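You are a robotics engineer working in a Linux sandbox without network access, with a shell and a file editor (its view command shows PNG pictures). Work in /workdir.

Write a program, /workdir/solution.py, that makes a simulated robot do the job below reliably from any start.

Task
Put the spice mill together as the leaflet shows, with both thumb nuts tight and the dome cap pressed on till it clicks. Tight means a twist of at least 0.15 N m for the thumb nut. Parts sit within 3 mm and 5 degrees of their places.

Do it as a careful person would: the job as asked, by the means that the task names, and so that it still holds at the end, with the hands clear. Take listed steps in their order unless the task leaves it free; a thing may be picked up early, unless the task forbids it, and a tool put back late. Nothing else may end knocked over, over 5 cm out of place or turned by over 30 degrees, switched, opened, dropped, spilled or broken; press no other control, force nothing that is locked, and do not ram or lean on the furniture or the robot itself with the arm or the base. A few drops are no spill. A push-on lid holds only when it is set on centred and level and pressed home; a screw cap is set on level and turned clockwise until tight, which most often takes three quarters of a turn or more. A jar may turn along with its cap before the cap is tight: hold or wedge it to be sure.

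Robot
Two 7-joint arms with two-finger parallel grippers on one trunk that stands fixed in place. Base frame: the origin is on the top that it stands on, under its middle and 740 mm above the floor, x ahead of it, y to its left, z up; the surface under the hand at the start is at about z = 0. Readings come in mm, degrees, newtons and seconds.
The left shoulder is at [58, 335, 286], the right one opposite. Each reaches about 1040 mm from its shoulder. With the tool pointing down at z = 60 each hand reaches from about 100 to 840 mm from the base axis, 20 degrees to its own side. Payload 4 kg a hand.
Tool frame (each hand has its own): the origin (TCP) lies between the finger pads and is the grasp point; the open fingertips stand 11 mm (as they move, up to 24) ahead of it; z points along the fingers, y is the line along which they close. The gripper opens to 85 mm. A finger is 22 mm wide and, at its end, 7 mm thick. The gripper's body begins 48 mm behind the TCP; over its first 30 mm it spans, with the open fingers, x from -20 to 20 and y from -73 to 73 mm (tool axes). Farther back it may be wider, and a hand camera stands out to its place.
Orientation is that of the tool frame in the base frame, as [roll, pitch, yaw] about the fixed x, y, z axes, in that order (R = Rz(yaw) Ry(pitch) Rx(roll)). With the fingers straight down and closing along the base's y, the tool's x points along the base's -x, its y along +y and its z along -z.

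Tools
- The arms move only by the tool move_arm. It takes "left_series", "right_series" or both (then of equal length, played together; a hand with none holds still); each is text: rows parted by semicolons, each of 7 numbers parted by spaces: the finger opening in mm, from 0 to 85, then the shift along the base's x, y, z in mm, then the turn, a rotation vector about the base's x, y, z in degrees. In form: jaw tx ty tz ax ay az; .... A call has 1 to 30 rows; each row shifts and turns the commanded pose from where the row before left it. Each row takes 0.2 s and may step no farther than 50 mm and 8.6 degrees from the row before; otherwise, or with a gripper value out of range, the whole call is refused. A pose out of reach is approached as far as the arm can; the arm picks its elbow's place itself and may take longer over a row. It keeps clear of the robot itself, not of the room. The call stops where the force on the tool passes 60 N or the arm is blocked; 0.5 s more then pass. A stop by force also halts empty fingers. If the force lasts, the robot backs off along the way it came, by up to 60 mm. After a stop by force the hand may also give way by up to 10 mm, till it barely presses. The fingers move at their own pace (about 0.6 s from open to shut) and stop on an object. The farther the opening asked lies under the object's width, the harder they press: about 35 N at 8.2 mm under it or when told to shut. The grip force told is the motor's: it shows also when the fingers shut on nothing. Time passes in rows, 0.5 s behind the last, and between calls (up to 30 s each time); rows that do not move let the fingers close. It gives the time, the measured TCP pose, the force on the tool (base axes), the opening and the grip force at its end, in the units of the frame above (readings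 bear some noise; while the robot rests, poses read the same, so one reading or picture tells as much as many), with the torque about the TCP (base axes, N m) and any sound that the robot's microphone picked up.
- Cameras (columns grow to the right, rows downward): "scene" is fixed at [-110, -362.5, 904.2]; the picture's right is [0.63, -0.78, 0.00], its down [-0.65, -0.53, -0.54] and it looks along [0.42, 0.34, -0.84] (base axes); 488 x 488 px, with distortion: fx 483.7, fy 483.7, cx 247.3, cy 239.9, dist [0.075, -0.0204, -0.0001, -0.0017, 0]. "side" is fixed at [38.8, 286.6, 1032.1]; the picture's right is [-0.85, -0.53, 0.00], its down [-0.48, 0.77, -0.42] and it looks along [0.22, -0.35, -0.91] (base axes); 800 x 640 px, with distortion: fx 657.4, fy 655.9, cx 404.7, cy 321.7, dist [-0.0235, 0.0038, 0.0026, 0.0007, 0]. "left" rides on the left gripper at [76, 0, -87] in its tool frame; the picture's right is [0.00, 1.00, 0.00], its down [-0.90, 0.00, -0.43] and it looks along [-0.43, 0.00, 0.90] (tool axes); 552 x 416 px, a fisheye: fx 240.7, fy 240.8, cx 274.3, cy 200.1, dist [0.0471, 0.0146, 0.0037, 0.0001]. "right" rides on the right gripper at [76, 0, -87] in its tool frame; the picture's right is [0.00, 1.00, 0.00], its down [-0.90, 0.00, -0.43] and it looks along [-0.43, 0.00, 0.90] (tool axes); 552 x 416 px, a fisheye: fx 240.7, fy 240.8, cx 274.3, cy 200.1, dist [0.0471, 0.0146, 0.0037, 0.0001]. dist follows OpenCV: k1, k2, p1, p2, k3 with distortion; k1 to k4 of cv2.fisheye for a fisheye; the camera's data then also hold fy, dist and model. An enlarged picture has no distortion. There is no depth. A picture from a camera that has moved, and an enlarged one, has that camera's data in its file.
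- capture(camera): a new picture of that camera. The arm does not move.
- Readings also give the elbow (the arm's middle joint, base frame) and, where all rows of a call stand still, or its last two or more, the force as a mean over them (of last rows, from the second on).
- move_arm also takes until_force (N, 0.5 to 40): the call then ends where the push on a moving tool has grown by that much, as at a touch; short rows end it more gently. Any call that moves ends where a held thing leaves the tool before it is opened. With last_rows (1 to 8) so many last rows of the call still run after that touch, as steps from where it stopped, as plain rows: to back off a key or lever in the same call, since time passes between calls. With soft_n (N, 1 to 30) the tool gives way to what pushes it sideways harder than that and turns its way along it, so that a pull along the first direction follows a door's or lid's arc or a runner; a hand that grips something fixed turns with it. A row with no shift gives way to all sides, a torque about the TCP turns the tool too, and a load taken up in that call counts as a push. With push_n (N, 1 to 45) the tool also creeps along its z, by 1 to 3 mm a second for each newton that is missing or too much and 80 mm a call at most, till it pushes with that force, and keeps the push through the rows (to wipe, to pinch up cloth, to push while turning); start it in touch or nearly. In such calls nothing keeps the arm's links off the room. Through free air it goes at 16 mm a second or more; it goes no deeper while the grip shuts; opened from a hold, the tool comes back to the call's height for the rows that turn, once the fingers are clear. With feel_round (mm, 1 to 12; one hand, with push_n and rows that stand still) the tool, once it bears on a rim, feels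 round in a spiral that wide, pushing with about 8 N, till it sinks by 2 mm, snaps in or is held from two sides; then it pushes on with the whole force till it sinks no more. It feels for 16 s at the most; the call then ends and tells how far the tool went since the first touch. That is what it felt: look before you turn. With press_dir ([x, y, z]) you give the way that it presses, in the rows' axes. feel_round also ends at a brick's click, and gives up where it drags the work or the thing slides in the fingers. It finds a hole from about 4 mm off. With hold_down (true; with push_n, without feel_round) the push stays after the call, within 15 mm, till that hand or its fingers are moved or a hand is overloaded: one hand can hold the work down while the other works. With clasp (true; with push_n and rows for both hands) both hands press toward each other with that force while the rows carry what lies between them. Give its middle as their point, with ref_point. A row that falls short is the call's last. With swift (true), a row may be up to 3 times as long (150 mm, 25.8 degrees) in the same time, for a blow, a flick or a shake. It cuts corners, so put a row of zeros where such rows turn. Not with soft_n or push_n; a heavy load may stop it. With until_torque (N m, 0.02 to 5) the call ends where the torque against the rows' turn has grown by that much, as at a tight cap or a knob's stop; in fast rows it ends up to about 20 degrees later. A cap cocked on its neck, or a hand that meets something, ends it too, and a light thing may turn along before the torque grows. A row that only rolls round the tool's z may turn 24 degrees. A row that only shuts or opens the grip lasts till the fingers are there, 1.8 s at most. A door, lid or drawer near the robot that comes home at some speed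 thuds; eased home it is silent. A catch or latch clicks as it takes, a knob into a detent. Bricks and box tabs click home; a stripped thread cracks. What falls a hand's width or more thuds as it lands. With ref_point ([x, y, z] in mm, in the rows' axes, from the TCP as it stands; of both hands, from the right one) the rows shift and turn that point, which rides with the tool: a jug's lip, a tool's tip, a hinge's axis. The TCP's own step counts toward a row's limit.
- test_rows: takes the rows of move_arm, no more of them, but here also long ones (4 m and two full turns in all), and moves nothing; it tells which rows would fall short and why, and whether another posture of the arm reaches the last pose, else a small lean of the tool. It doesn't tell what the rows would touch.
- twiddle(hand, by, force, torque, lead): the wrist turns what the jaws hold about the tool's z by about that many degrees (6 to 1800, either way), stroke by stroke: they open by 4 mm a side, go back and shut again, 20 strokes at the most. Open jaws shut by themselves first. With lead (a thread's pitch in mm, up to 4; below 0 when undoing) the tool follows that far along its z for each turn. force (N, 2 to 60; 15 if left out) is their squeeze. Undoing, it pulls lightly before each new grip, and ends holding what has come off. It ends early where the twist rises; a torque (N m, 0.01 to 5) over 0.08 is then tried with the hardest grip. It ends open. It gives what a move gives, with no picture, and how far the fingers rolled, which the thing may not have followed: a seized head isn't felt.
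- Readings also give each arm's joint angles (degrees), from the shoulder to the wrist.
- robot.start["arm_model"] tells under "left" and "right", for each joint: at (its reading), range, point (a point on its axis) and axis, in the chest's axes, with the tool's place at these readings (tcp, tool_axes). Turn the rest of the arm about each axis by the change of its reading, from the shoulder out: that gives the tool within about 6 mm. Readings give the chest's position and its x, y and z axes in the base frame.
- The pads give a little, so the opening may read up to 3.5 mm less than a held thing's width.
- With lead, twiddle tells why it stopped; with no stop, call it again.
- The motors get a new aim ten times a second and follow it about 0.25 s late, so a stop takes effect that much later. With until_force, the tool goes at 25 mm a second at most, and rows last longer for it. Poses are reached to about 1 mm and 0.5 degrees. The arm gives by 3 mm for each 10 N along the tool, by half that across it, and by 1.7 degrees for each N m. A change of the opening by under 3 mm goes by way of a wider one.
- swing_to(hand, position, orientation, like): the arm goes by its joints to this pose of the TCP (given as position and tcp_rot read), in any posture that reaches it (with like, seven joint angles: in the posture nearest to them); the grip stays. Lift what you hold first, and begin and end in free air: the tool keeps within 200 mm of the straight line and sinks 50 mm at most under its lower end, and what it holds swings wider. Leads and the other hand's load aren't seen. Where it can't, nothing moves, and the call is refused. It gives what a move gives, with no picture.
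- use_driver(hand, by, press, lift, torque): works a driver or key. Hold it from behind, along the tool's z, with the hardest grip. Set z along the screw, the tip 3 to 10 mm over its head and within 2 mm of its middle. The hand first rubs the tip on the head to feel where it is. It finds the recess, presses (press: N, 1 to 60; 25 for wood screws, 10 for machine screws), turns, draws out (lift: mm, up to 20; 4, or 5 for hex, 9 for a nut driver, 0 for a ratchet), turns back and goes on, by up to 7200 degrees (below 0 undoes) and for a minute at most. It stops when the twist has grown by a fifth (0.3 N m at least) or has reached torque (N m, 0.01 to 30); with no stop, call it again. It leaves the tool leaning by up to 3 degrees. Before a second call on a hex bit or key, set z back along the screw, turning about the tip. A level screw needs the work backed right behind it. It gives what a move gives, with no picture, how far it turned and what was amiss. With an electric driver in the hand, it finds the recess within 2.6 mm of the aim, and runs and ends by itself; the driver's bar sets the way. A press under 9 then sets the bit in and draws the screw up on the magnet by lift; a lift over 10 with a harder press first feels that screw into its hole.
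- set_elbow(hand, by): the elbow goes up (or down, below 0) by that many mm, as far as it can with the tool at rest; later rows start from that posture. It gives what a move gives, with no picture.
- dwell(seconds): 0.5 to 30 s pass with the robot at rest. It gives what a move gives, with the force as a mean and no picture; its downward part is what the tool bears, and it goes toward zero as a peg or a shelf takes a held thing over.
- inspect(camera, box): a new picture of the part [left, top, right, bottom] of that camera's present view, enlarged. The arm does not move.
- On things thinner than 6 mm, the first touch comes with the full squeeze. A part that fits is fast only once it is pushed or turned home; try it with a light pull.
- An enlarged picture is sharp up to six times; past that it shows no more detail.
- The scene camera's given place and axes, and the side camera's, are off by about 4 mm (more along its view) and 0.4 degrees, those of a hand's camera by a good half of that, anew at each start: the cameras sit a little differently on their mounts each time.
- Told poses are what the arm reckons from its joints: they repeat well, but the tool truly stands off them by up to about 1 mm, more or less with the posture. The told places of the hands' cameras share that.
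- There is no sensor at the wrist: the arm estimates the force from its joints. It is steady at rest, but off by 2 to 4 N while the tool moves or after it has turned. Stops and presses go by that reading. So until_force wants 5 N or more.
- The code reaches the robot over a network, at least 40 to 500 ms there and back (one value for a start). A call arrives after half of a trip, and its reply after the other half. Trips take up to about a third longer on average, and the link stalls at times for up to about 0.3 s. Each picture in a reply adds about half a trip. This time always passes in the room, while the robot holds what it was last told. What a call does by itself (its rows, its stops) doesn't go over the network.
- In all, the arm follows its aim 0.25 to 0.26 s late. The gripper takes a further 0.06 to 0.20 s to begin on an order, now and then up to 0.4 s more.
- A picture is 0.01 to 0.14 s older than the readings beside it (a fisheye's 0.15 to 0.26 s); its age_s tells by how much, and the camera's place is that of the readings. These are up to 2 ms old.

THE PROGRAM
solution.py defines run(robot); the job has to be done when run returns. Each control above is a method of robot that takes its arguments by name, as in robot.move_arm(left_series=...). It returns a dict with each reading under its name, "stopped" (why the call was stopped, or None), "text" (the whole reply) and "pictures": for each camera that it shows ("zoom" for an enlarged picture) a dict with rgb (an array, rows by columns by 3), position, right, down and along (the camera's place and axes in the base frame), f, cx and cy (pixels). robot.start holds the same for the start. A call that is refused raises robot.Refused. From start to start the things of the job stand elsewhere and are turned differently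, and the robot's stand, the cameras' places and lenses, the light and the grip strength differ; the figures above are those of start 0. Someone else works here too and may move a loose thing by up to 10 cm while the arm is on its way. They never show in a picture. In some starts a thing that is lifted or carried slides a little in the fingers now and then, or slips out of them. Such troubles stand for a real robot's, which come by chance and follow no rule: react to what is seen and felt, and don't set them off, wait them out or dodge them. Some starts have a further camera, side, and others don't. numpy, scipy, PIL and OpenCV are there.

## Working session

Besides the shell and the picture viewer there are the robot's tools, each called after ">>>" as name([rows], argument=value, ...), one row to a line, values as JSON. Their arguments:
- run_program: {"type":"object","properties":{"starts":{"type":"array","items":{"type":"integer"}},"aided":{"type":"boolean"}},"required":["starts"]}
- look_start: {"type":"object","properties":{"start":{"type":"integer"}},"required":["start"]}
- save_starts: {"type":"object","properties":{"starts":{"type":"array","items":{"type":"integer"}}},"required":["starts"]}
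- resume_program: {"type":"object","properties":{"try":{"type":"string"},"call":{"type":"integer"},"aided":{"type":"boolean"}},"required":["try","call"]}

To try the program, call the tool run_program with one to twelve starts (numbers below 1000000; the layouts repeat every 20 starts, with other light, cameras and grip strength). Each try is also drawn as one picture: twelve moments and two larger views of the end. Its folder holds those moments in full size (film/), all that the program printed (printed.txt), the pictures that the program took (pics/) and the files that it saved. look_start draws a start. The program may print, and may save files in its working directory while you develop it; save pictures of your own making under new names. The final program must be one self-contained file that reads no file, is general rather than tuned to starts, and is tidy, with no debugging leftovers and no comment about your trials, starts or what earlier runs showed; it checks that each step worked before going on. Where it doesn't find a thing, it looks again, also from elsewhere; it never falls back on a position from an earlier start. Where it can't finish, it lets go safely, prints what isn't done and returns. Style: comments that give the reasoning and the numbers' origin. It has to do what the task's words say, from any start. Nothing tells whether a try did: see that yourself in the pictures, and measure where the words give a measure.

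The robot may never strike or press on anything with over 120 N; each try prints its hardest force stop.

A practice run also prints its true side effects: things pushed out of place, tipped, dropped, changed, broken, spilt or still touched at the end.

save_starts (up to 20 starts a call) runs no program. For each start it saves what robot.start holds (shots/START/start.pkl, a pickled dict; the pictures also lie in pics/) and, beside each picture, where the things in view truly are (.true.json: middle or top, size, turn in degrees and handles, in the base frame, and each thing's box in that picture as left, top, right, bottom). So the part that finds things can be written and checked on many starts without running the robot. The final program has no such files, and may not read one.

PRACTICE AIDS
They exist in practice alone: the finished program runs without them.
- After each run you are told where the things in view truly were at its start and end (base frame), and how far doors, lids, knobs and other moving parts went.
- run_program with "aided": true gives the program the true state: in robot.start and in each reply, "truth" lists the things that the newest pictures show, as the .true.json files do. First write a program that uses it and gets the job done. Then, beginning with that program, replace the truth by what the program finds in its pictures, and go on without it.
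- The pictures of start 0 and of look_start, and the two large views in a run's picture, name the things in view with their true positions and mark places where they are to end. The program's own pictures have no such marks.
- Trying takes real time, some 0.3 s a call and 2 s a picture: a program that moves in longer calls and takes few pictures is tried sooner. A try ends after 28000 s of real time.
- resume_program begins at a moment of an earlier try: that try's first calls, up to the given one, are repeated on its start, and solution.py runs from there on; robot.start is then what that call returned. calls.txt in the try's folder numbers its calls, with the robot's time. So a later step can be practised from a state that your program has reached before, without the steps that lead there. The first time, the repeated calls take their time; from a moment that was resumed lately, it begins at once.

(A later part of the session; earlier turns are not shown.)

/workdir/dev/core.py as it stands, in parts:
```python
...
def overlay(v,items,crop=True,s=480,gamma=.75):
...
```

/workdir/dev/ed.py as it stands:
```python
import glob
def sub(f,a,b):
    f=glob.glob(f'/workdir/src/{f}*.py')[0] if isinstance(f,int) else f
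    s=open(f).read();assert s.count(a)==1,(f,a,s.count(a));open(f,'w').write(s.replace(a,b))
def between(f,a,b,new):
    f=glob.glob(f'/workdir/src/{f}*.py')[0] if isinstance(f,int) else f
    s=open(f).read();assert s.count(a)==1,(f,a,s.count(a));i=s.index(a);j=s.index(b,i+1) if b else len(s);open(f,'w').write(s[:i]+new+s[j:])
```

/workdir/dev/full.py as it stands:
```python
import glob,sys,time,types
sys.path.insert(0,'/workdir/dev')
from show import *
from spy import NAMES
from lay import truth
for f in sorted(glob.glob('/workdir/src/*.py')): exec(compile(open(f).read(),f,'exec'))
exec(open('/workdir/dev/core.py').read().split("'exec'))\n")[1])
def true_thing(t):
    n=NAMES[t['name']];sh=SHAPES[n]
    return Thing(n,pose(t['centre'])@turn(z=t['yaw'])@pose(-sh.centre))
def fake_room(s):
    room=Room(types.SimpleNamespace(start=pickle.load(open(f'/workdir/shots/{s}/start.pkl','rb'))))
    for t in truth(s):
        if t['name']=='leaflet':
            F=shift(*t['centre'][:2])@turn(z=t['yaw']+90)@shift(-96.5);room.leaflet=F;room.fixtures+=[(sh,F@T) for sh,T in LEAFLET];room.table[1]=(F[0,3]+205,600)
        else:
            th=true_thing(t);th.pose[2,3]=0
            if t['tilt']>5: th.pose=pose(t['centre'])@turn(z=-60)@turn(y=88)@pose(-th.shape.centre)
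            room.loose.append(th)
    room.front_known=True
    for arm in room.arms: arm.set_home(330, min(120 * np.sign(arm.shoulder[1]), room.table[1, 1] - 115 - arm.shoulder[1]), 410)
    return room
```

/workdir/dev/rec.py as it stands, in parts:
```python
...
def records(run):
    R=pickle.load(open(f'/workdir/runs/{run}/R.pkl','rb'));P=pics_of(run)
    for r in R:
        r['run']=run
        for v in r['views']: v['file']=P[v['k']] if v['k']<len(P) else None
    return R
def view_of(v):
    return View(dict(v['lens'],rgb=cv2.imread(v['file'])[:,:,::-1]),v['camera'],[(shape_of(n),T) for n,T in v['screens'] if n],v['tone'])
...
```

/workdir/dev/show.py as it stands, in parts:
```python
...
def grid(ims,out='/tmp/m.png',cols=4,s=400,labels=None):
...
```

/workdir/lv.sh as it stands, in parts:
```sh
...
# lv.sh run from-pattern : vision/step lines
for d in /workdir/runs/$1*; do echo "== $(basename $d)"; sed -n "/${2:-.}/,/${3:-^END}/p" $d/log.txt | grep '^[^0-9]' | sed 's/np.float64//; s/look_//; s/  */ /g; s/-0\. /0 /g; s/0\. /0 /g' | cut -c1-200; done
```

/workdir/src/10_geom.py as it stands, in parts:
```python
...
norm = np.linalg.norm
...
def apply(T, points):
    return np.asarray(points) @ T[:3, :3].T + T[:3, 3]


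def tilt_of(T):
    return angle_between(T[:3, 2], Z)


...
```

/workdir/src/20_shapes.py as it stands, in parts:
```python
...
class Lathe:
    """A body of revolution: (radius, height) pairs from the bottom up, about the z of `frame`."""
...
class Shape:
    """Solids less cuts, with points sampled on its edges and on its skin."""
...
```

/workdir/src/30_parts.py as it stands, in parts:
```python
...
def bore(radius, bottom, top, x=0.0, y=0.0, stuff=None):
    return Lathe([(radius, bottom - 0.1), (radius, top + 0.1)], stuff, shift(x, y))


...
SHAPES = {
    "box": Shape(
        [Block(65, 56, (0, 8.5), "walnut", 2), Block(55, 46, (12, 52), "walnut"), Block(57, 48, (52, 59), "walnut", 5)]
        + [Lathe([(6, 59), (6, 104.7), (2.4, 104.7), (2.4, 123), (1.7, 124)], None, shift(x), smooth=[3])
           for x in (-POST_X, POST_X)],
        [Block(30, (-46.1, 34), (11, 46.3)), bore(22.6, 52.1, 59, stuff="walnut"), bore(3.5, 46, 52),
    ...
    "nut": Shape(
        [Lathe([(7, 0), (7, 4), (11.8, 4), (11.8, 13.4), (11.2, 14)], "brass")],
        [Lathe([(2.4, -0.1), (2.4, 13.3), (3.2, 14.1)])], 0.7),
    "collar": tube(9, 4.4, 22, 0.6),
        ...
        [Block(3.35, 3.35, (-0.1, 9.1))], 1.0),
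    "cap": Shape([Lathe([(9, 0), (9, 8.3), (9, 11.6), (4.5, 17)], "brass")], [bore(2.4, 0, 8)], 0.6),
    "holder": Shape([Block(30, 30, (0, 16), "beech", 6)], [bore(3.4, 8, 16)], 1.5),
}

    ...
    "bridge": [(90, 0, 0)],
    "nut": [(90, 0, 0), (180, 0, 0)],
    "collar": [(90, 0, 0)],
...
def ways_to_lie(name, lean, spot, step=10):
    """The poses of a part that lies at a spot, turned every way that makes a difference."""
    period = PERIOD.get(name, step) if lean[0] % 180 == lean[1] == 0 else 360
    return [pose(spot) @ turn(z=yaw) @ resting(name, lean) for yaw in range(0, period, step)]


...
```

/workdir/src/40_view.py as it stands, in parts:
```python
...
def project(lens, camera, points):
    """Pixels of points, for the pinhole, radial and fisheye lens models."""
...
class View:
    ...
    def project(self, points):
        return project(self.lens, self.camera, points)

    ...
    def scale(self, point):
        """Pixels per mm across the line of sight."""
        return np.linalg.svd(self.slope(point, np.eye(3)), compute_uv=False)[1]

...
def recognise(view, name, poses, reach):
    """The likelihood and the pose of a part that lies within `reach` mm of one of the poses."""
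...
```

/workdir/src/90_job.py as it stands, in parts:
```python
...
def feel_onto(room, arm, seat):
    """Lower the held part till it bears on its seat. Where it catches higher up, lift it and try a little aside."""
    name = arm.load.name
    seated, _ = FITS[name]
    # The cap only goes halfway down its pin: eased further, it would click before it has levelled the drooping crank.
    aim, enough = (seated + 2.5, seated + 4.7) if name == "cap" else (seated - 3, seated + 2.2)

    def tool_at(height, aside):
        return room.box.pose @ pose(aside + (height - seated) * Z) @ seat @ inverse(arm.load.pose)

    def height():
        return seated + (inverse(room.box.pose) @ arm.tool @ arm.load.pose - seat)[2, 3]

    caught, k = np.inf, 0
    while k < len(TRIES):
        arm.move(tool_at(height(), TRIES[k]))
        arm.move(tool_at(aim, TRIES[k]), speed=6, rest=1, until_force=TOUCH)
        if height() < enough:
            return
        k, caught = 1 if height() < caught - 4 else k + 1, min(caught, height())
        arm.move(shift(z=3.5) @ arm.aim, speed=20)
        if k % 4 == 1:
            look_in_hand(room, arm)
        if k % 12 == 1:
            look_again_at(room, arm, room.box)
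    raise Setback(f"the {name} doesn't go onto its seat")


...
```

```bash
cd /workdir; sed -n '/STEP put the dome/,$p' runs/034_start2/log.txt | grep -v -E "^[0-9]+ (inspect|capture)" | sed 's/stopped in.*FORCE.*|/STOP |/; s/np.float64//; s/until_force/uf/' | cut -c1-150 | head -120
```

```text
STEP put the dome cap on 04:35 call 414 cpu 45 t1167
  PLAN cap [ 178.9  -284.85    8.55] None 0.4s
  PLAN cap [ 178.9  -284.85    8.55] ('left', (3.8), 'tilt', 0, 'grip', np.int64(3)) 0.7s
415 mo r  t1174 390.5,-450,409.9 -180,0.2,-20.1 F0,1.1,-1.3 Mz0.1 w26/0  | q -28,6,-9,82,1,93,-1
416 sw r  t1175 390.4,-449.7,409.9 -180,0.1,-20 F-0.5,0.6,-1.5 Mz0.15 w26/0  | q -22,5,-2,82,0,93,0
417 mo l  t1183 274,-90.2,209.9 180,0.2,-22.7 F-0.1,1,-2.8 Mz-0.13 w85.3/0  | q 51,28,-18,89,9,64,-48
418 mo l  t1184 168.1,-150.4,198.3 179.8,0,-30.1 F-0.2,0.9,-2.9 Mz-0.02 w85.3/0  | q 64,32,-20,86,12,64,-57
419 mo l uf=12.0 t1185 168.4,-150.7,192.4 179.7,0,-30 F0.2,0.8,0.6 Mz0.02 w85.3/0  | q 64,32,-20,87,12,63,-57
  REC look_down_at cap 0.79 [ 0.36  0.56 -0.  ] err[ 0.3 -0.3 -0.5] yaw-179 tilt0
421 mo l  t1192 417.1,399,346.2 179.8,0,15.5 F-1.3,0.7,0 Mz-0.05 w85.3/0  | q -8,7,4,92,-1,81,-4
422 mo l  t1194 389.6,449.3,409.9 179.8,0,20 F0.3,0.2,0.4 Mz-0.11 w85.3/0  | q -13,5,8,83,-1,93,1
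423 sw l  t1195 390,449.8,409.5 179.8,0.1,19.9 F-0.3,0.1,0.6 Mz0 w85.3/0  | q -13,5,8,82,-1,93,1
PRINT Trying to put the dome cap on: the left arm has no way there.
> recover
STEP put the dome cap on 04:36 call 423 cpu 47 t1195
  PLAN cap [ 179.26 -284.29    8.55] None 0.3s
  PLAN cap [ 179.26 -284.29    8.55] ('left', (4.6), 'tilt', 0, 'grip', np.int64(3)) 0.7s
424 mo l  t1203 311.4,-72.6,209.6 -179.8,-0.2,12.7 F1.7,0.7,-0.4 Mz0.01 w85.3/0  | q 52,28,-9,89,5,64,-75
425 mo l  t1205 119,-181.9,198.7 -179.8,0.1,10 F0.3,-0.9,0.6 Mz0.06 w85.3/0  | q 77,34,-11,81,7,66,-99
426 mo l uf=12.0 t1209 119,-181.7,121.7 -179.8,0.1,10 F0.9,-0.3,0.4 Mz-0.08 w85.3/0  | q 77,39,-10,87,8,55,-99
  REC look_down_at cap 0.79 [ 0.07 -0.27 -0.  ] err[ 0.3 -0.6 -0.5] yaw-179 tilt0
428 mo l uf=12.0 t1216 183.7,-284.1,55.3 -179.7,-0.1,5.2 F-1,1.8,-0.8 Mz-0.03 w27.6/0  | q 74,58,-11,62,10,62,-90
  FIT look_again_at cap 1 0.98 [-0.29 -0.07 -0.  ] [-0.  0.  0.] err[ 0.  -0.6 -0.5] yaw-179 tilt0
  FIT look_again_at cap 2 0.95 [0.22 0.05 0.17] [-0.  0.  0.] err[ 0.3 -0.6 -0.3] yaw-179 tilt0
430 mo l  t1217 183.5,-284.1,55.5 -179.7,-0.1,5.2 F-1.2,2,-1 Mz-0.02 w27.6/0  | q 74,58,-11,62,11,62,-90
431 mo l uf=9.0 t1219 183.3,-284.1,25.9 -179.8,-0.1,4.7 F0.8,0.8,0.3 Mz0 w28.1/0  | q 74,60,-11,63,11,59,-90
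432 mo l  t1220 183.3,-284.1,25.9 -179.8,-0.1,4.7 F1.1,0.7,-0.4 Mz0.01 w17.9/22  | q 74,60,-11,63,11,59,-90
433 mo l  t1222 183.9,-284.4,60.8 -179.8,-0.1,4.7 F0.5,-1.4,-1.3 Mz0.13 w0/17  | q 74,57,-11,61,10,62,-89
PRINT Trying to put the dome cap on: the cap slipped out of the fingers.
> recover
434 mo l  t1223 183.9,-284.8,61.2 -179.8,-0.1,4.7 F1.1,-1.4,-0.1 Mz0.17 w3.9/0  | q 74,57,-11,61,10,63,-89
435 mo l  t1227 183.9,-284.2,221 -179.9,-0.1,4.7 F0.6,-1.1,-0.4 Mz-0.04 w3.9/0  | q 75,49,-11,47,8,84,-87
STEP put the dome cap on 04:36 call 435 cpu 48 t1227
> survey cap
436 mo l  t1234 460.3,343.4,220.9 179.6,0.1,17 F0.3,-1.4,-0.1 Mz0 w3.9/0  | q -7,18,-6,102,2,60,-16
437 mo l  t1237 388.2,449.9,411 179.7,-0.1,19.7 F-0.1,-1.3,-0.1 Mz0.11 w3.9/0  | q -19,5,2,82,0,93,1
438 mo r  t1242 183.6,-284.2,319.6 179.8,0.2,30.2 F0.6,0.4,-1.1 Mz0.06 w85.3/0  | q -4,-26,-12,122,-5,84,24
  ID [ 190.   -251.25] 20.0 True 0.75 cap 0 0.8s err[-1.9  0.1 -0.4] yaw140 tilt180
  PLAN cap [ 191.12 -252.88    8.55] ('left', (1.2), 'tilt', 0, 'grip', np.int64(0)) 0.1s
441 mo r  t1247 390.3,-450.7,409.4 -179.9,0.1,-20 F-0.7,1.5,-1 Mz0.03 w85.3/0  | q -21,5,-1,82,0,93,0
442 mo l  t1254 299.4,-99.7,233.2 -179.7,0.1,-58.8 F1.3,-0.5,0.6 Mz0.07 w85.3/0  | q 43,31,-29,82,16,70,-15
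443 mo l  t1256 171.4,-179.1,233 -179.9,0.2,-74.8 F1.3,-1.5,0.8 Mz0.12 w85.3/0  | q 60,36,-32,75,19,74,-17
  REC look_down_at cap 0.68 [1.39 0.32 0.  ] err[-0.5  0.4 -0.4] yaw140 tilt180
445 mo l  t1259 191.2,-252.9,200.1 -179.9,0.3,-75.2 F0.6,-0.9,1.5 Mz0.1 w27.6/0  | q 65,48,-29,59,22,78,-15
446 mo l uf=12.0 t1265 191.9,-252.9,55.9 -179.9,0.2,-75.2 F0.4,-0.4,-0.6 Mz-0.01 w27.6/0  | q 64,56,-27,70,26,60,-19
  FIT look_again_at cap 1 0.00 [0. 0. 0.] [0. 0. 0.] err[ 71.5 -22.6  -0.4] yaw140 tilt180
  FIT look_again_at cap 1 0.07 [-0.08 -2.49 -0.  ] [-0.  0.  0.] err[ 59.4 -11.6  -0.4] yaw140 tilt180
  FIT look_again_at cap 1 0.03 [-0.3  -0.82 -0.  ] [-0. -0.  0.] err[ 56.2 -11.9  -0.4] yaw140 tilt180
  FIT look_again_at cap 1 0.03 [ 0.  -1.5 -0. ] [-0. -0.  0.] err[ 56.5 -12.6  -0.4] yaw140 tilt180
PRINT Trying to put the dome cap on: the cap isn't where it was.
> recover
448 mo l  t1267 192,-253.1,56.3 -179.9,0.2,-75.2 F1,-0.3,0.3 Mz-0.06 w31.7/0  | q 64,56,-27,70,26,60,-19
449 mo l  t1271 191.2,-252.6,221.2 -179.9,0,-75.2 F0.4,0.2,-0.6 Mz-0.13 w31.7/0  | q 65,46,-30,57,21,81,-14
STEP put the dome cap on 04:37 call 449 cpu 50 t1271
> survey cap
450 mo l  t1277 449.4,357.1,251.5 -180,0,4.3 F0,-0.6,-0.4 Mz-0.15 w31.7/0  | q -11,15,-8,100,2,65,-2
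451 mo l  t1280 388.9,449,411.2 180,-0.1,19.8 F-0.4,0.8,-1.2 Mz-0.1 w31.7/0  | q -20,5,0,82,0,93,0
452 mo r  t1284 192.1,-252.4,319.9 179.9,0.1,30 F-0.7,1.2,-0.8 Mz0.02 w85.3/0  | q -2,-24,-18,120,-7,83,17
  ID [ 116.25 -228.75] 21.25 True 0.69 cap 0 0.7s err[-2.3 -0.4 -0.5] yaw140 tilt180
  PLAN cap [ 118.66 -230.44    8.55] None 0.2s
  PLAN cap [ 118.66 -230.44    8.55] ('left', (8.2), 'tilt', 20, 'grip', np.int64(3)) 1.0s
455 mo r  t1291 390.2,-450.4,410.1 -179.9,0,-20 F-2.5,2.8,-1 Mz0.07 w85.3/0  | q -22,5,-2,82,0,93,0
456 mo l  t1298 263.5,-81.8,210.4 -179.9,-0.2,-55.6 F0.1,0.6,-1.8 Mz-0.17 w85.3/0  | q 42,29,-32,92,17,64,-23
457 mo l  t1300 98.9,-157,200.1 -179.8,-0.1,-75.2 F-0.1,1.4,0.7 Mz-0.08 w84.8/0  | q 64,34,-36,86,22,66,-28
458 mo l uf=12.0 t1304 99.3,-156.1,122.5 -179.9,-0.1,-75.1 F0.4,-1.3,-0.4 Mz0.15 w84.8/0  | q 65,40,-33,93,25,55,-32
  REC look_down_at cap 0.65 [ 2.48  0.45 -0.  ] err[ 0.1  0.  -0.5] yaw140 tilt180
460 mo l uf=12.0 t1309 118.6,-222.8,57.8 179.9,-19.9,-80.1 F0.2,0.6,1.2 Mz-0.01 w28.1/0  | q 72,42,-19,104,45,20,-44
  FIT look_again_at cap 1 0.83 [-0.61  1.8  -0.  ] [-0.  0.  0.] err[-0.5  1.8 -0.5] yaw140 tilt180
  FIT look_again_at cap 2 0.64 [-0.01 -0.   -0.2 ] [-0.  0.  0.] err[-0.5  1.8 -0.6] yaw140 tilt180
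462 mo l  t1310 118,-220.6,58.1 179.9,-19.9,-80.1 F-0.5,0.5,0.5 Mz0.12 w28.1/0  | q 72,42,-19,105,45,20,-45
463 mo l uf=9.0 t1312 118,-220.5,27.1 179.9,-19.9,-80.1 F1.8,-0.4,1 Mz-0.15 w28.1/0  | q 76,45,-14,106,47,14,-48
464 mo l  t1313 118.2,-220.5,27.4 179.9,-19.9,-80.1 F1.5,-0.4,1.3 Mz-0.1 w17.9/22  | q 76,45,-14,106,47,14,-48
465 mo l  t1315 118,-220.6,63.3 179.9,-19.9,-80.1 F1.2,-0.6,-0.9 Mz-0.25 w17.9/22  | q 72,41,-19,105,44,20,-44
> set_down
466 mo l  t1318 286.8,-262.8,123.6 -179.8,-20,-75.3 F0.8,0.4,-1.8 Mz-0.18 w17.9/22  | q 50,46,-32,85,34,38,-18
467 mo l uf=12.0 t1322 286.7,-262.4,39.9 -179.8,-20,-75.4 F-0.1,-1.4,0.9 Mz0.05 w17.9/22  | q 53,52,-25,88,39,27,-23
468 mo l uf=6.0 t1324 286.8,-262.9,29.1 -179.8,-20,-75.3 F0.1,0.1,-0.2 Mz0.03 w17.9/22  | q 54,53,-24,88,39,26,-24
469 mo l  t1325 286.8,-262.9,29.1 -179.8,-20,-74.8 F-0.8,0.5,0.6 Mz0.16 w28.1/0  | q 54,53,-24,88,39,26,-24
470 mo l  t1328 286.3,-263.2,109.2 -179.8,-20,-74.8 F0.3,-0.5,-0.2 Mz-0.06 w28.1/0  | q 51,46,-30,85,34,36,-19
> survey cap
471 mo l  t1334 469.5,337.8,211.1 176,-1,-0.1 F1.4,1.4,-0.7 Mz-0.09 w28.1/0  | q -23,21,-26,102,6,58,-4
472 mo l  t1338 388.2,449.1,411.1 -180,-0.1,19.8 F0.7,2.3,-1.3 Mz-0.09 w28.1/0  | q -35,5,-17,82,2,93,-1
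473 sw l  t1339 390.1,450.4,409.8 180,0,19.7 F0.2,3,-0.1 Mz-0.13 w28.1/0  | q -22,5,-2,82,0,93,0
474 mo r  t1343 289.6,-270.2,320 -180,0,-0.3 F0,2.3,-0.1 Mz0.06 w85.3/0  | q -7,-10,-17,112,-3,77,-10
  ID [ 288.75 -271.25] 21.25 True 0.73 cap 0 0.7s err[-1.2  0.6 -0.4] yaw145 tilt180
  PLAN cap [ 287.85 -271.36    8.55] ('left', (1.6), 'tilt', 0, 'grip', np.int64(0)) 0.1s
477 mo r  t1347 389.6,-450.7,410.1 -179.9,-0.2,-20 F0.3,2,-2 Mz0.29 w85.3/0  | q -21,5,0,82,0,92,0
478 mo l  t1354 377.9,-94.7,231.5 -179.9,0,-58.6 F-0.2,2.1,0.9 Mz-0.03 w85.3/0  | q 39,36,-26,74,16,74,-6
479 mo l  t1356 268.9,-197.4,232 179.9,0.1,-74.6 F0.5,2.4,0.5 Mz-0.14 w85.3/0  | q 54,42,-29,64,19,78,-6
  REC look_down_at cap 0.69 [2.2  0.01 0.  ] err[ 1.1  0.7 -0.4] yaw145 tilt180
481 mo l  t1359 290,-271.9,199.5 179.9,0,-85 F-0.2,1.5,1.8 Mz-0.06 w27.6/0  | q 60,55,-28,44,23,86,6
482 mo l uf=12.0 t1365 290.2,-271.3,55.2 179.9,0,-84.9 F0.3,0.3,-2.1 Mz0.1 w27.6/0  | q 59,62,-26,56,25,67,3
  FIT look_again_at cap 1 0.63 [-0.71  2.    0.  ] [-0. -0. -0.] err[ 0.3  2.7 -0.4] yaw145 tilt180
  FIT look_again_at cap 1 0.72 [-0.68  0.64 -0.  ] [0. 0. 0.] err[ 0.1  3.9 -0.4] yaw145 tilt180
  FIT look_again_at cap 1 0.72 [-0.69  0.65 -0.  ] [0. 0. 0.] err[ 0.1  3.9 -0.4] yaw145 tilt180
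  FIT look_again_at cap 1 0.73 [-0.68  0.63 -0.  ] [0. 0. 0.] err[ 0.1  3.9 -0.4] yaw145 tilt180
484 mo l  t1366 288.6,-268.6,55.2 179.9,0,-89.9 F-0.5,-2,-0.2 Mz0 w27.6/0  | q 58,62,-27,57,26,66,7
485 mo l uf=9.0 t1369 288.7,-268.4,24.9 179.9,0,-89.8 F1.5,2.6,-0.2 Mz0.14 w27.6/0  | q 58,64,-26,58,26,63,7
486 mo l  t1370 288.7,-268.4,25 179.9,0,-89.8 F1.4,2.6,0.4 Mz0.15 w17.7/22  | q 58,64,-26,58,26,63,7
487 mo l  t1372 289.3,-268.4,61.1 179.9,0,-89.8 F1,1.7,0.2 Mz-0.03 w17.7/22  | q 58,62,-28,57,26,67,7
488 mo l  t1376 208.8,-32,180.5 179.9,0,-88.3 F1.3,2.4,-1.2 Mz0.06 w17.7/22  | q 41,24,-36,107,17,54,4
489 mo l uf=12.0 t1377 208.5,-32.2,176.4 179.9,0,-88.3 F-0.9,-0.8,0 Mz-0.04 w17.7/22  | q 41,25,-36,107,17,54,3
  REC look_down_at box 1.18 [ 0.59 -0.11 -0.  ] err[ 0.2 -0.   0.6] yaw-88 tilt0
  FIT look_in_hand cap 1 0.78 [ 2.03 -0.02 -2.54] [-0.   4.2  0. ] err[-0.5  2.2  2.5] yaw147 tilt179
  FIT look_in_hand cap 1 0.79 [ 2.57 -0.09 -7.01] [-0.  -0.7  0. ] err[-0.4  1.6  3. ] yaw147 tilt179
  FIT look_in_hand cap 1 0.79 [ 2.58 -0.09 -3.09] [-0.  8. -0.] err[-0.4  1.5  3.1] yaw147 tilt179
  FIT look_in_hand cap 1 0.76 [ 0.96  0.02 -0.1 ] [ -0.  -11.9  -0. ] err[-0.5  3.3 -3.9] yaw147 tilt179
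  FIT look_in_hand cap 1 0.68 [ 1.69 -0.05 -1.96] [-0.  -2.5  0. ] err[-0.4  2.6  1.9] yaw147 tilt179
  FIT look_in_hand cap 1 0.71 [ 1.74 -0.06 -5.55] [-0.  -3.4  0. ] err[-0.4  2.8  1.5] yaw147 tilt179
  FIT look_in_hand cap 1 0.64 [-0.33 -0.04  0.14] [0.  5.5 0. ] err[-0.5  4.1 -0.2] yaw147 tilt179
  FIT look_in_hand cap 1 0.74 [ 0.96  0.01 -1.05] [-0.  -3.9 -0. ] err[-0.5  2.7 -3. ] yaw147 tilt179
  FIT look_in_hand cap 1 0.70 [ 1.2  -0.06 -1.41] [-0.  -5.3  0. ] err[-0.5  3.3  1.3] yaw147 tilt179
  FIT look_in_hand cap 1 0.61 [ 0.   -0.02 -2.73] [ 0.  -2.3  0. ] err[-0.5  4.7 -1.5] yaw147 tilt179
492 mo l uf=12.0 t1382 210.1,-108,186.2 -179.8,4.2,-88.2 F-0.2,-0.3,-0.5 Mz-0.02 w17.7/22  | q 51,34,-33,89,20,67,-1
  FIT look_again_at box 1 0.84 [-0.01  0.08 -0.  ] [ 0. -0.  0.] err[0.2 0.  0.6] yaw-88 tilt0
  FIT look_again_at box 2 0.90 [ 0.01 -0.03 -0.17] [ 0. -0. -0.] err[0.2 0.  0.4] yaw-88 tilt0
  FIT look_in_hand cap 1 0.76 [ 0.62 -0.01 -0.75] [-0.   0.4  0. ] err[0.2 0.8 2.9] yaw147 tilt176
  FIT look_in_hand cap 1 0.67 [ 0.07 -0.04  0.59] [ 0.  -0.3 -0. ] err[ 0.2  1.4 -6.4] yaw147 tilt176
  FIT look_in_hand cap 1 0.61 [-1.49 -0.08 -1.82] [ 0.   0.6 -0. ] err[  0.2   2.7 -11.9] yaw147 tilt176
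  FIT look_in_hand cap 1 0.80 [ 0.8  -0.04 -1.3 ] [-0.   4.3 -0. ] err[0.3 0.2 3.3] yaw147 tilt176
```

```bash
cd /workdir; sed -n '/STEP put the second/,$p' runs/034_start18/log.txt | grep -v -E "^[0-9]+ (inspect|capture)" | grep -E "^[^0-9]|w[0-9.]+/[1-9]|uf=9|force=9" | sed 's/stopped in.*FORCE.*|/STOP |/; s/np.float64//; s/until_force/uf/; s/| q.*//' | cut -c1-150 | head -90
```

```text
STEP put the second thumb nut on 04:24 call 251 cpu 33 t685
  PLAN nut [127.95 -63.28   7.1 ] ('left', (0.1), 'tilt', 0, 'grip', np.int64(0)) 0.1s
  REC look_down_at nut 0.90 [-0.76 -0.47 -0.  ] err[0.2 0.2 0.1] yaw-172 tilt0
  FIT look_again_at nut 1 0.95 [-0.09 -0.24 -0.  ] [ 0.  0. -0.] err[0.1 0.  0.1] yaw-172 tilt0
  FIT look_again_at nut 2 0.95 [ 0.02  0.21 -0.35] [ 0.  0. -0.] err[ 0.1  0.2 -0.3] yaw-172 tilt0
262 mo l uf=9.0 t718 126.7,-64,28 -179.9,-0.1,-75.1 F0.2,1.2,1.1 Mz-0.08 w32.9/0  
263 mo l  t719 126.7,-64.1,28.2 -179.9,-0.1,-75.1 F0,0.9,1.2 Mz-0.01 w24.1/32  
264 mo l  t721 127.2,-63.9,64 -179.9,-0.1,-75.1 F0.6,-0.6,-1.6 Mz-0.22 w24.1/32  
265 mo l  t724 272.1,39.9,95.2 180,-0.2,-67.4 F-0.3,1.4,-0.2 Mz-0.13 w0/26 stopped in row 10 (left hand): the held thing left the tool; the commanded 
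PRINT Trying to put the second thumb nut on: the nut slipped out of the fingers.
> recover
STEP put the second thumb nut on 04:25 call 267 cpu 34 t728
  FIT look_again_at box 1 0.98 [-0.25 -0.28 -0.  ] [ 0.   0.  -0.1] err[-0.5 -0.1  0.2] yaw-90 tilt0
  FIT shows_seated nut 1 0.52 [ 0.37  0.15 -1.63] [-0.3  0.4  0. ] err[ -0.3 -84.4   4.1] yaw-135 tilt0
  ID [378.48 105.92] 70 True 0.1 nut 0 0.8s err[ -28.4   22.2 -105.2] yaw-135 tilt0
  ID [378.48 105.92] 70 True 0.1 nut 0 0.9s err[-13.7  11.4 -54.7] yaw-135 tilt0
  ID [378.48 105.92] 70 True 0.1 nut 0 0.8s err[ -9.8   8.5 -41.7] yaw-135 tilt0
  ID [378.48 105.92] 70 True 0.77 nut 0 1.0s err[-0.2 -0.6  0.3] yaw-135 tilt0
  ID [378.48 105.92] 70 True 0.35 nut 0 1.0s err[  7.7 -10.6  26.3] yaw-135 tilt0
> survey nut
  ID [223.75   0.  ] 22.5 True 0.48 nut 0 0.5s err[-0.7  0.8 -1.9] yaw-179 tilt39
  ID [ 36.25 -50.  ] 23.75 True 0.1 nut 0 0.5s err[-197.1  -35.6   -1.9] yaw-179 tilt39
  ID [223.75   2.5 ] 22.5 True 0.49 nut 0 0.5s err[-0.4  0.6 -1.9] yaw-179 tilt39
  ID [ 31.25 -50.  ] 23.75 True 0.1 nut 0 0.5s err[-209.6  -38.1   -1.9] yaw-179 tilt39
  PLAN nut [222.6   -0.39   7.1 ] ('left', (0.4), 'tilt', 0, 'grip', np.int64(0)) 0.2s
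  REC look_down_at nut 0.48 [0.16 1.39 0.  ] err[-0.2  2.  -1.9] yaw-179 tilt39
  FIT look_again_at nut 1 0.42 [ 1.35 -1.17  0.  ] [-0.  0. -0.] err[ 1.1  0.8 -1.9] yaw-179 tilt39
  FIT look_again_at nut 1 0.42 [-0.22  1.07  0.  ] [-0.  0.  0.] err[ 1.2  0.8 -1.9] yaw-179 tilt39
  FIT look_again_at nut 1 0.41 [-0.29  1.02  0.  ] [-0.  0.  0.] err[ 1.1  0.8 -1.9] yaw-179 tilt39
  FIT look_again_at nut 1 0.42 [0.68 0.89 0.  ] [-0.  0.  0.] err[ 1.1  0.6 -1.9] yaw-179 tilt39
  FIT look_again_at nut 2 0.40 [-1.01  0.4  -1.16] [ 0.  0. -0.] err[ 0.1  1.2 -3.1] yaw-179 tilt39
286 mo l uf=9.0 t772 222.6,-0.8,25.8 -180,0.3,-29.6 F1.6,1.8,-0.2 Mz0.04 w32.9/0  
287 mo l  t774 222.6,-0.9,26 -180,0.3,-29.6 F1.2,1.8,0.3 Mz0.02 w24.8/32  
288 mo l  t775 222.5,-0.6,60.7 -180,0.3,-29.7 F0.8,0.4,-2.2 Mz-0.11 w24.8/32  
289 mo l  t779 339.2,168.8,172.9 179.9,0.2,-59.7 F0.4,1.1,-1.6 Mz-0.02 w24.8/32  
  REC look_down_at box 1.16 [ 0.21 -0.03 -0.  ] err[-0.3 -0.1  0.2] yaw-90 tilt0
  FIT look_in_hand nut 1 0.51 [ 0.1  -0.   -0.56] [-0.  -2.5 -0. ] err[ 0.1  1.  -2.6] yaw150 tilt39
292 mo l  t782 378.6,63.5,197.4 -180,-2.5,-59.5 F1.7,3.6,-0.3 Mz-0.08 w24.8/32  
293 mo l uf=12.0 t785 378.3,63.7,156.9 -180,-2.5,-59.5 F-0.9,-1.8,-0.1 Mz0.25 w24.8/32  
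  FIT look_again_at box 1 0.81 [-0.1  -0.08 -0.  ] [0.  0.  0.2] err[-0.4 -0.2  0.2] yaw-90 tilt0
  FIT look_again_at box 2 0.85 [ 0.06  0.02 -0.2 ] [ 0.   0.  -0.1] err[-0.3 -0.2 -0. ] yaw-90 tilt0
  FIT look_in_hand nut 1 0.64 [ 0.05 -0.02 -0.31] [-0.  -3.2 -0. ] err[ 0.7  1.1 -3.3] yaw150 tilt41
  FIT look_in_hand nut 1 0.65 [-0.11 -0.08  0.09] [-0.   3.2 -0. ] err[ 0.8  1.  -7.7] yaw150 tilt41
  FIT look_in_hand nut 1 0.63 [-0.55 -0.27 -2.59] [-0.   0.6 -0. ] err[ 0.6  1.7 -9. ] yaw150 tilt41
  FIT look_in_hand nut 1 0.63 [ 0.03 -0.09 -1.08] [-0. -1. -0.] err[ 0.6  1.4 -2.5] yaw150 tilt41
  FIT look_in_hand nut 1 0.64 [-0.61  0.01 -0.67] [-0.   5.6 -0. ] err[ 0.5  1.4 -6.9] yaw150 tilt41
  FIT look_in_hand nut 1 0.67 [0.5  0.02 0.18] [ 0.  -3.1 -0. ] err[ 1.   0.5 -3.7] yaw150 tilt41
  FIT look_in_hand nut 1 0.65 [ 0.21 -0.11  0.32] [-0.  -3.4  0. ] err[ 0.8  1.  -7.9] yaw150 tilt41
  FIT look_in_hand nut 1 0.65 [-0.29 -0.07 -1.7 ] [-0.  -1.4 -0. ] err[ 0.3  1.9 -1.8] yaw150 tilt41
  FIT look_in_hand nut 1 0.66 [0.55 0.13 2.2 ] [-0.  -0.4 -0. ] err[ 1.1  0.1 -5.7] yaw150 tilt41
  FIT look_in_hand nut 1 0.64 [ 0.65 -0.03 -0.44] [ 0.  -3.9 -0. ] err[ 1.1  0.5 -7.1] yaw150 tilt41
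  FIT look_in_hand nut 1 0.61 [ 0.27 -0.16  1.08] [0.  1.3 0. ] err[  1.3   0.3 -12.6] yaw150 tilt41
> feel_onto
296 mo l  t787 377.8,64.6,156.1 -180,-5.5,-59.5 F-0.7,-1.4,-1.1 Mz0.13 w24.8/32  
297 mo l uf=6.0 t790 377.3,64.6,145.1 -180,-5.4,-59.6 F-1.4,0.1,0.7 Mz0.04 w14.1/32 STOP 
PRINT Trying to put the second thumb nut on: the nut slipped out of the fingers.
> recover
STEP put the second thumb nut on 04:26 call 299 cpu 44 t794
  FIT look_again_at box 1 0.96 [-0.43  0.07 -0.  ] [0. 0. 0.] err[-0.8 -0.1 -0. ] yaw-90 tilt0
  FIT shows_seated nut 1 0.47 [ 0.34 -0.12 -2.01] [-0.8  1.   0. ] err[ -0.8 -84.4   3.5] yaw-135 tilt0
  ID [378.22 105.9 ] 70 True 0.1 nut 0 0.8s err[ -29.6   22.2 -105.4] yaw-135 tilt0
  ID [378.22 105.9 ] 70 True 0.1 nut 0 0.9s err[-16.9  11.4 -54.9] yaw-135 tilt0
  ID [378.22 105.9 ] 70 True 0.1 nut 0 0.9s err[-12.    8.4 -41.9] yaw-135 tilt0
  ID [378.22 105.9 ] 70 True 0.76 nut 0 1.0s err[-0.5 -0.6  0.1] yaw-135 tilt0
  ID [378.22 105.9 ] 70 True 0.34 nut 0 1.0s err[  7.5 -10.6  26.1] yaw-135 tilt0
> survey nut
  ID [77.5  -6.25] 23.75 True 0.77 nut 0 0.6s err[-0.4 -1.1  0.1] yaw-26 tilt180
  PLAN nut [78.62 -9.13  7.1 ] None 0.2s
  PLAN nut [78.62 -9.13  7.1 ] ('left', (14.5), 'tilt', 20, 'grip', np.int64(6)) 4.1s
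  REC look_down_at nut 0.78 [ 0.66  1.11 -0.  ] err[ 0.3 -0.   0.1] yaw-26 tilt180
  FIT look_again_at nut 1 0.60 [ 3.02  0.09 -0.  ] [-0.  0.  0.] err[3.3 0.1 0.1] yaw-26 tilt180
  FIT look_again_at nut 1 0.60 [-0.5 -0.6 -0. ] [-0. -0. -0.] err[3.4 0.1 0.1] yaw-26 tilt180
  FIT look_again_at nut 1 0.58 [-0.49 -0.62 -0.  ] [-0. -0. -0.] err[3.4 0.  0.1] yaw-26 tilt180
  FIT look_again_at nut 1 0.58 [-0.51  0.38 -0.  ] [-0. -0.  0.] err[3.4 0.1 0.1] yaw-26 tilt180
317 mo l uf=9.0 t839 94.8,-6.5,30 -180,20,5.1 F0.1,-1,0.8 Mz0 w33.3/0  
318 mo l  t840 96.2,-7.6,33 179.8,20.1,5.1 F1.9,0.6,8.2 Mz0.14 w0/22  
PRINT Trying to put the second thumb nut on: the nut wasn't between the fingers.
> recover
319 mo l  t842 96.4,-7.7,33.3 179.8,20.1,5.1 F0.1,0.2,0.6 Mz0.16 w0/3  
PRINT Trying to put the second thumb nut on: the left arm didn't get there: stopped in row 2 (left hand): the held thing left the tool; the commanded 
> recover
STEP put the second thumb nut on 04:27 call 322 cpu 54 t848
> survey nut
  ID [ 81.25 -10.  ] 22.5 True 0.69 nut 0 0.6s err[ 0.  -0.7  0.1] yaw-38 tilt180
  PLAN nut [ 74.01 -10.67   7.1 ] None 0.2s
  PLAN nut [ 74.01 -10.67   7.1 ] ('left', (22.1), 'tilt', 20, 'grip', np.int64(6)) 4.7s
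  REC look_down_at nut 0.53 [ 0.87  0.74 -0.  ] err[0.9 0.1 0.1] yaw-38 tilt180
333 mo l uf=9.0 t880 86.6,-8.4,29.6 179.7,-20,-169.8 F-0.1,-0.2,0.6 Mz-0.06 w32.9/0  
334 mo l  t882 87.6,-9.5,34.1 -179.7,-20.3,-170 F1.1,-0.2,12.3 Mz0.13 w0/22  
PRINT Trying to put the second thumb nut on: the nut wasn't between the fingers.
```

```bash
cd /workdir/dev; cat > att.py <<'E'
# all recorded views of loose parts with truth
from rec import *
def samples(runs,names=None):
    for d in sorted(sum((glob.glob(f'/workdir/runs/{r}*') for r in runs),[])):
        run=os.path.basename(d)
        if not os.path.exists(d+'/R.pkl'): continue
        seen=set()
        for r in records(run):
            if r['who'] not in('scan','look_down_at','look_again_at') or r['name'] in(None,'box','holder') or not r['truth']: continue
            if names and r['name'] not in names: continue
            n=r['views'][0]['n']
            if n in seen: continue
            p=apply(r['r'][0],SHAPES[r['name']].centre)
            t=[t for t in r['truth'] if NAMES.get(t['name'])==r['name'] and norm(t['centre']-p)<12]
            if t: seen.add(n);yield r,t[0]
if __name__=='__main__':
    ims=[];lab=[]
    for r,t in samples(sys.argv[1].split(','),sys.argv[2].split(',')):
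        if (t['tilt']>5)==(len(sys.argv)<4):
            v=view_of(r['views'][0]);c=v.project(np.array(t['centre']));h=v.scale(np.array(t['centre']))*SHAPES[r['name']].radius*1.5
            ims.append(cv2.getRectSubPix(np.ascontiguousarray(v.rgb),(int(2*h),int(2*h)),tuple(c)));lab.append(f"{r['run'][9:]}:{r['views'][0]['n']} {r['who'][:6]} t{t['tilt']}")
    print(len(ims));grid(ims[:40],s=240,labels=lab[:40],cols=8)
E
python att.py 034 nut,cap
```

```text
20
```

View /tmp/m.png

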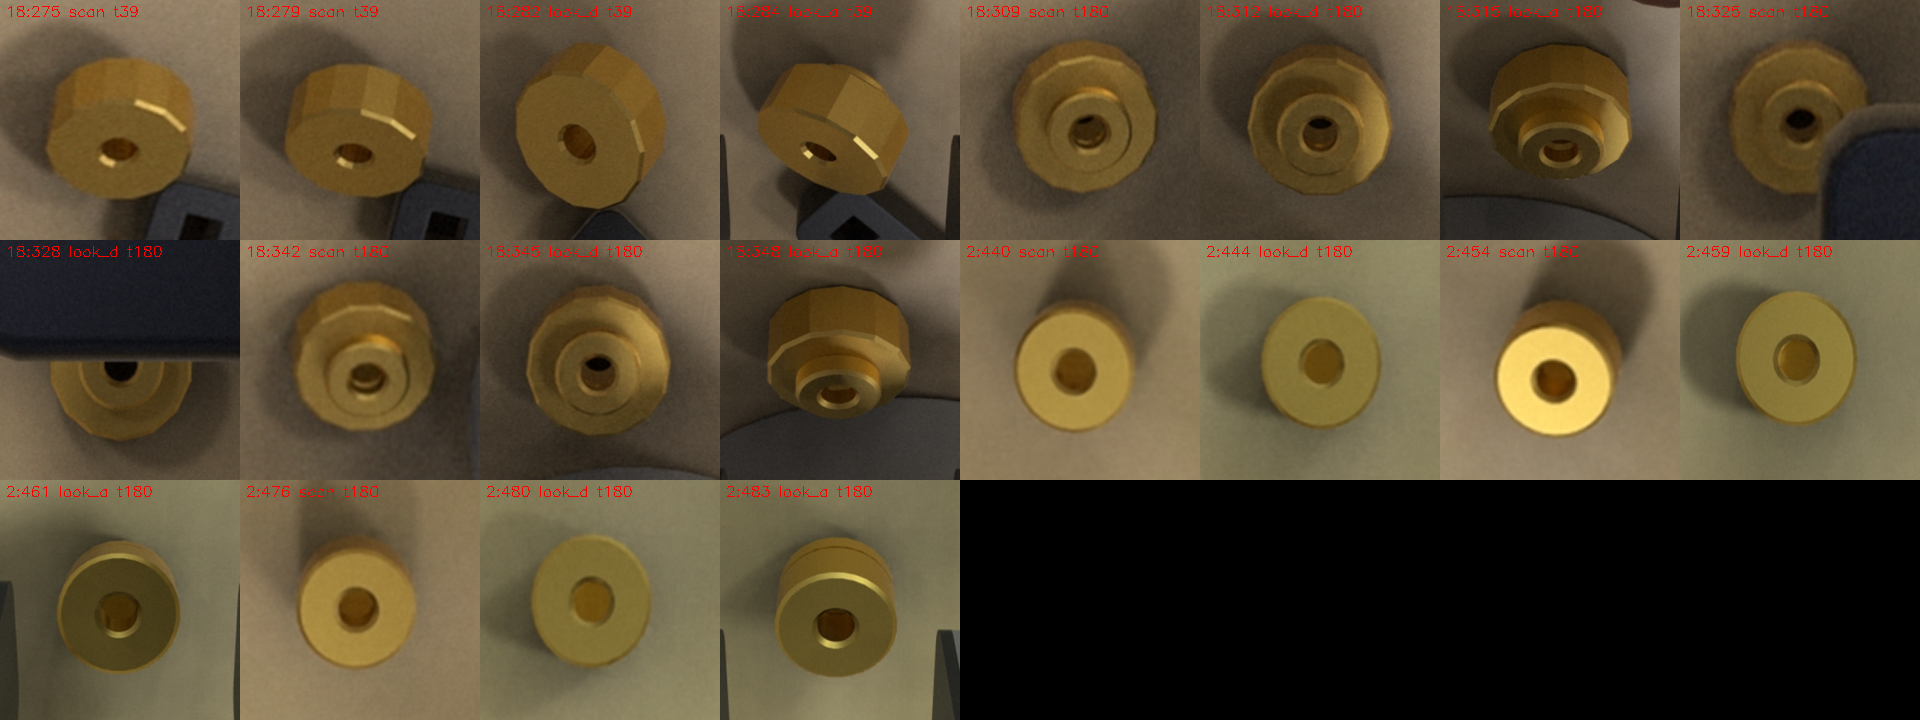

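```bash
cd /workdir/dev; python - <<'E'
from ed import *
sub(30,"""        [Lathe([(7, 0), (7, 4), (11.8, 4), (11.8, 13.4), (11.2, 14)], "brass")],
        [Lathe([(2.4, -0.1), (2.4, 13.3), (3.2, 14.1)])], 0.7),""","""        [Lathe([(5.9, 0), (6.5, 0.6), (6.5, 3.2), (11.8, 5), (11.8, 13.4), (11.2, 14)], "brass")],
        [Lathe([(3.2, -0.1), (2.5, 0.7), (2.5, 13.3), (3.2, 14.1)])], 0.7),""")
sub(30,"""    "cap": Shape([Lathe([(9, 0), (9, 8.3), (9, 11.6), (4.5, 17)], "brass")], [bore(2.4, 0, 8)], 0.6),""","""    "cap": Shape(
        [Lathe([(8.4, 0), (9, 0.6), (9, 8.3), (9, 11.6), (4.5, 17)], "brass")],
        [Lathe([(3.3, -0.1), (2.6, 0.6), (2.6, 8.3)])], 0.6),""")
sub(30,'''"nut": [(90, 0, 0), (180, 0, 0)],''','''"nut": [(40, 0, 0), (90, 0, 0), (180, 0, 0)],''')
E
cat > /tmp/a.py <<'E'
import sys;sys.path.insert(0,'/workdir/dev')
from att import *
ims=[];lab=[]
for r,t in samples(['034'],['nut','cap']):
    n=r['views'][0]['n']
    if t['tilt']>5 and n in(282,284,312,315,348,444,461,483):
        v=view_of(r['views'][0]);name=r['name'];s,T=recognise(v,name,ways_to_lie(name,(t['tilt'],0,0),np.array(t['centre'])*(1,1,0)),5)
        ims.append(overlay(v,[(SHAPES[name],T)],crop=True));lab.append(f"{n} {s:.2f} {tilt_of(T):.0f} {np.round(apply(T,SHAPES[name].centre)-t['centre'],1)}")
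grid(ims,s=480,labels=lab,cols=4)
E
python /tmp/a.py
```

```text
(no output)
```

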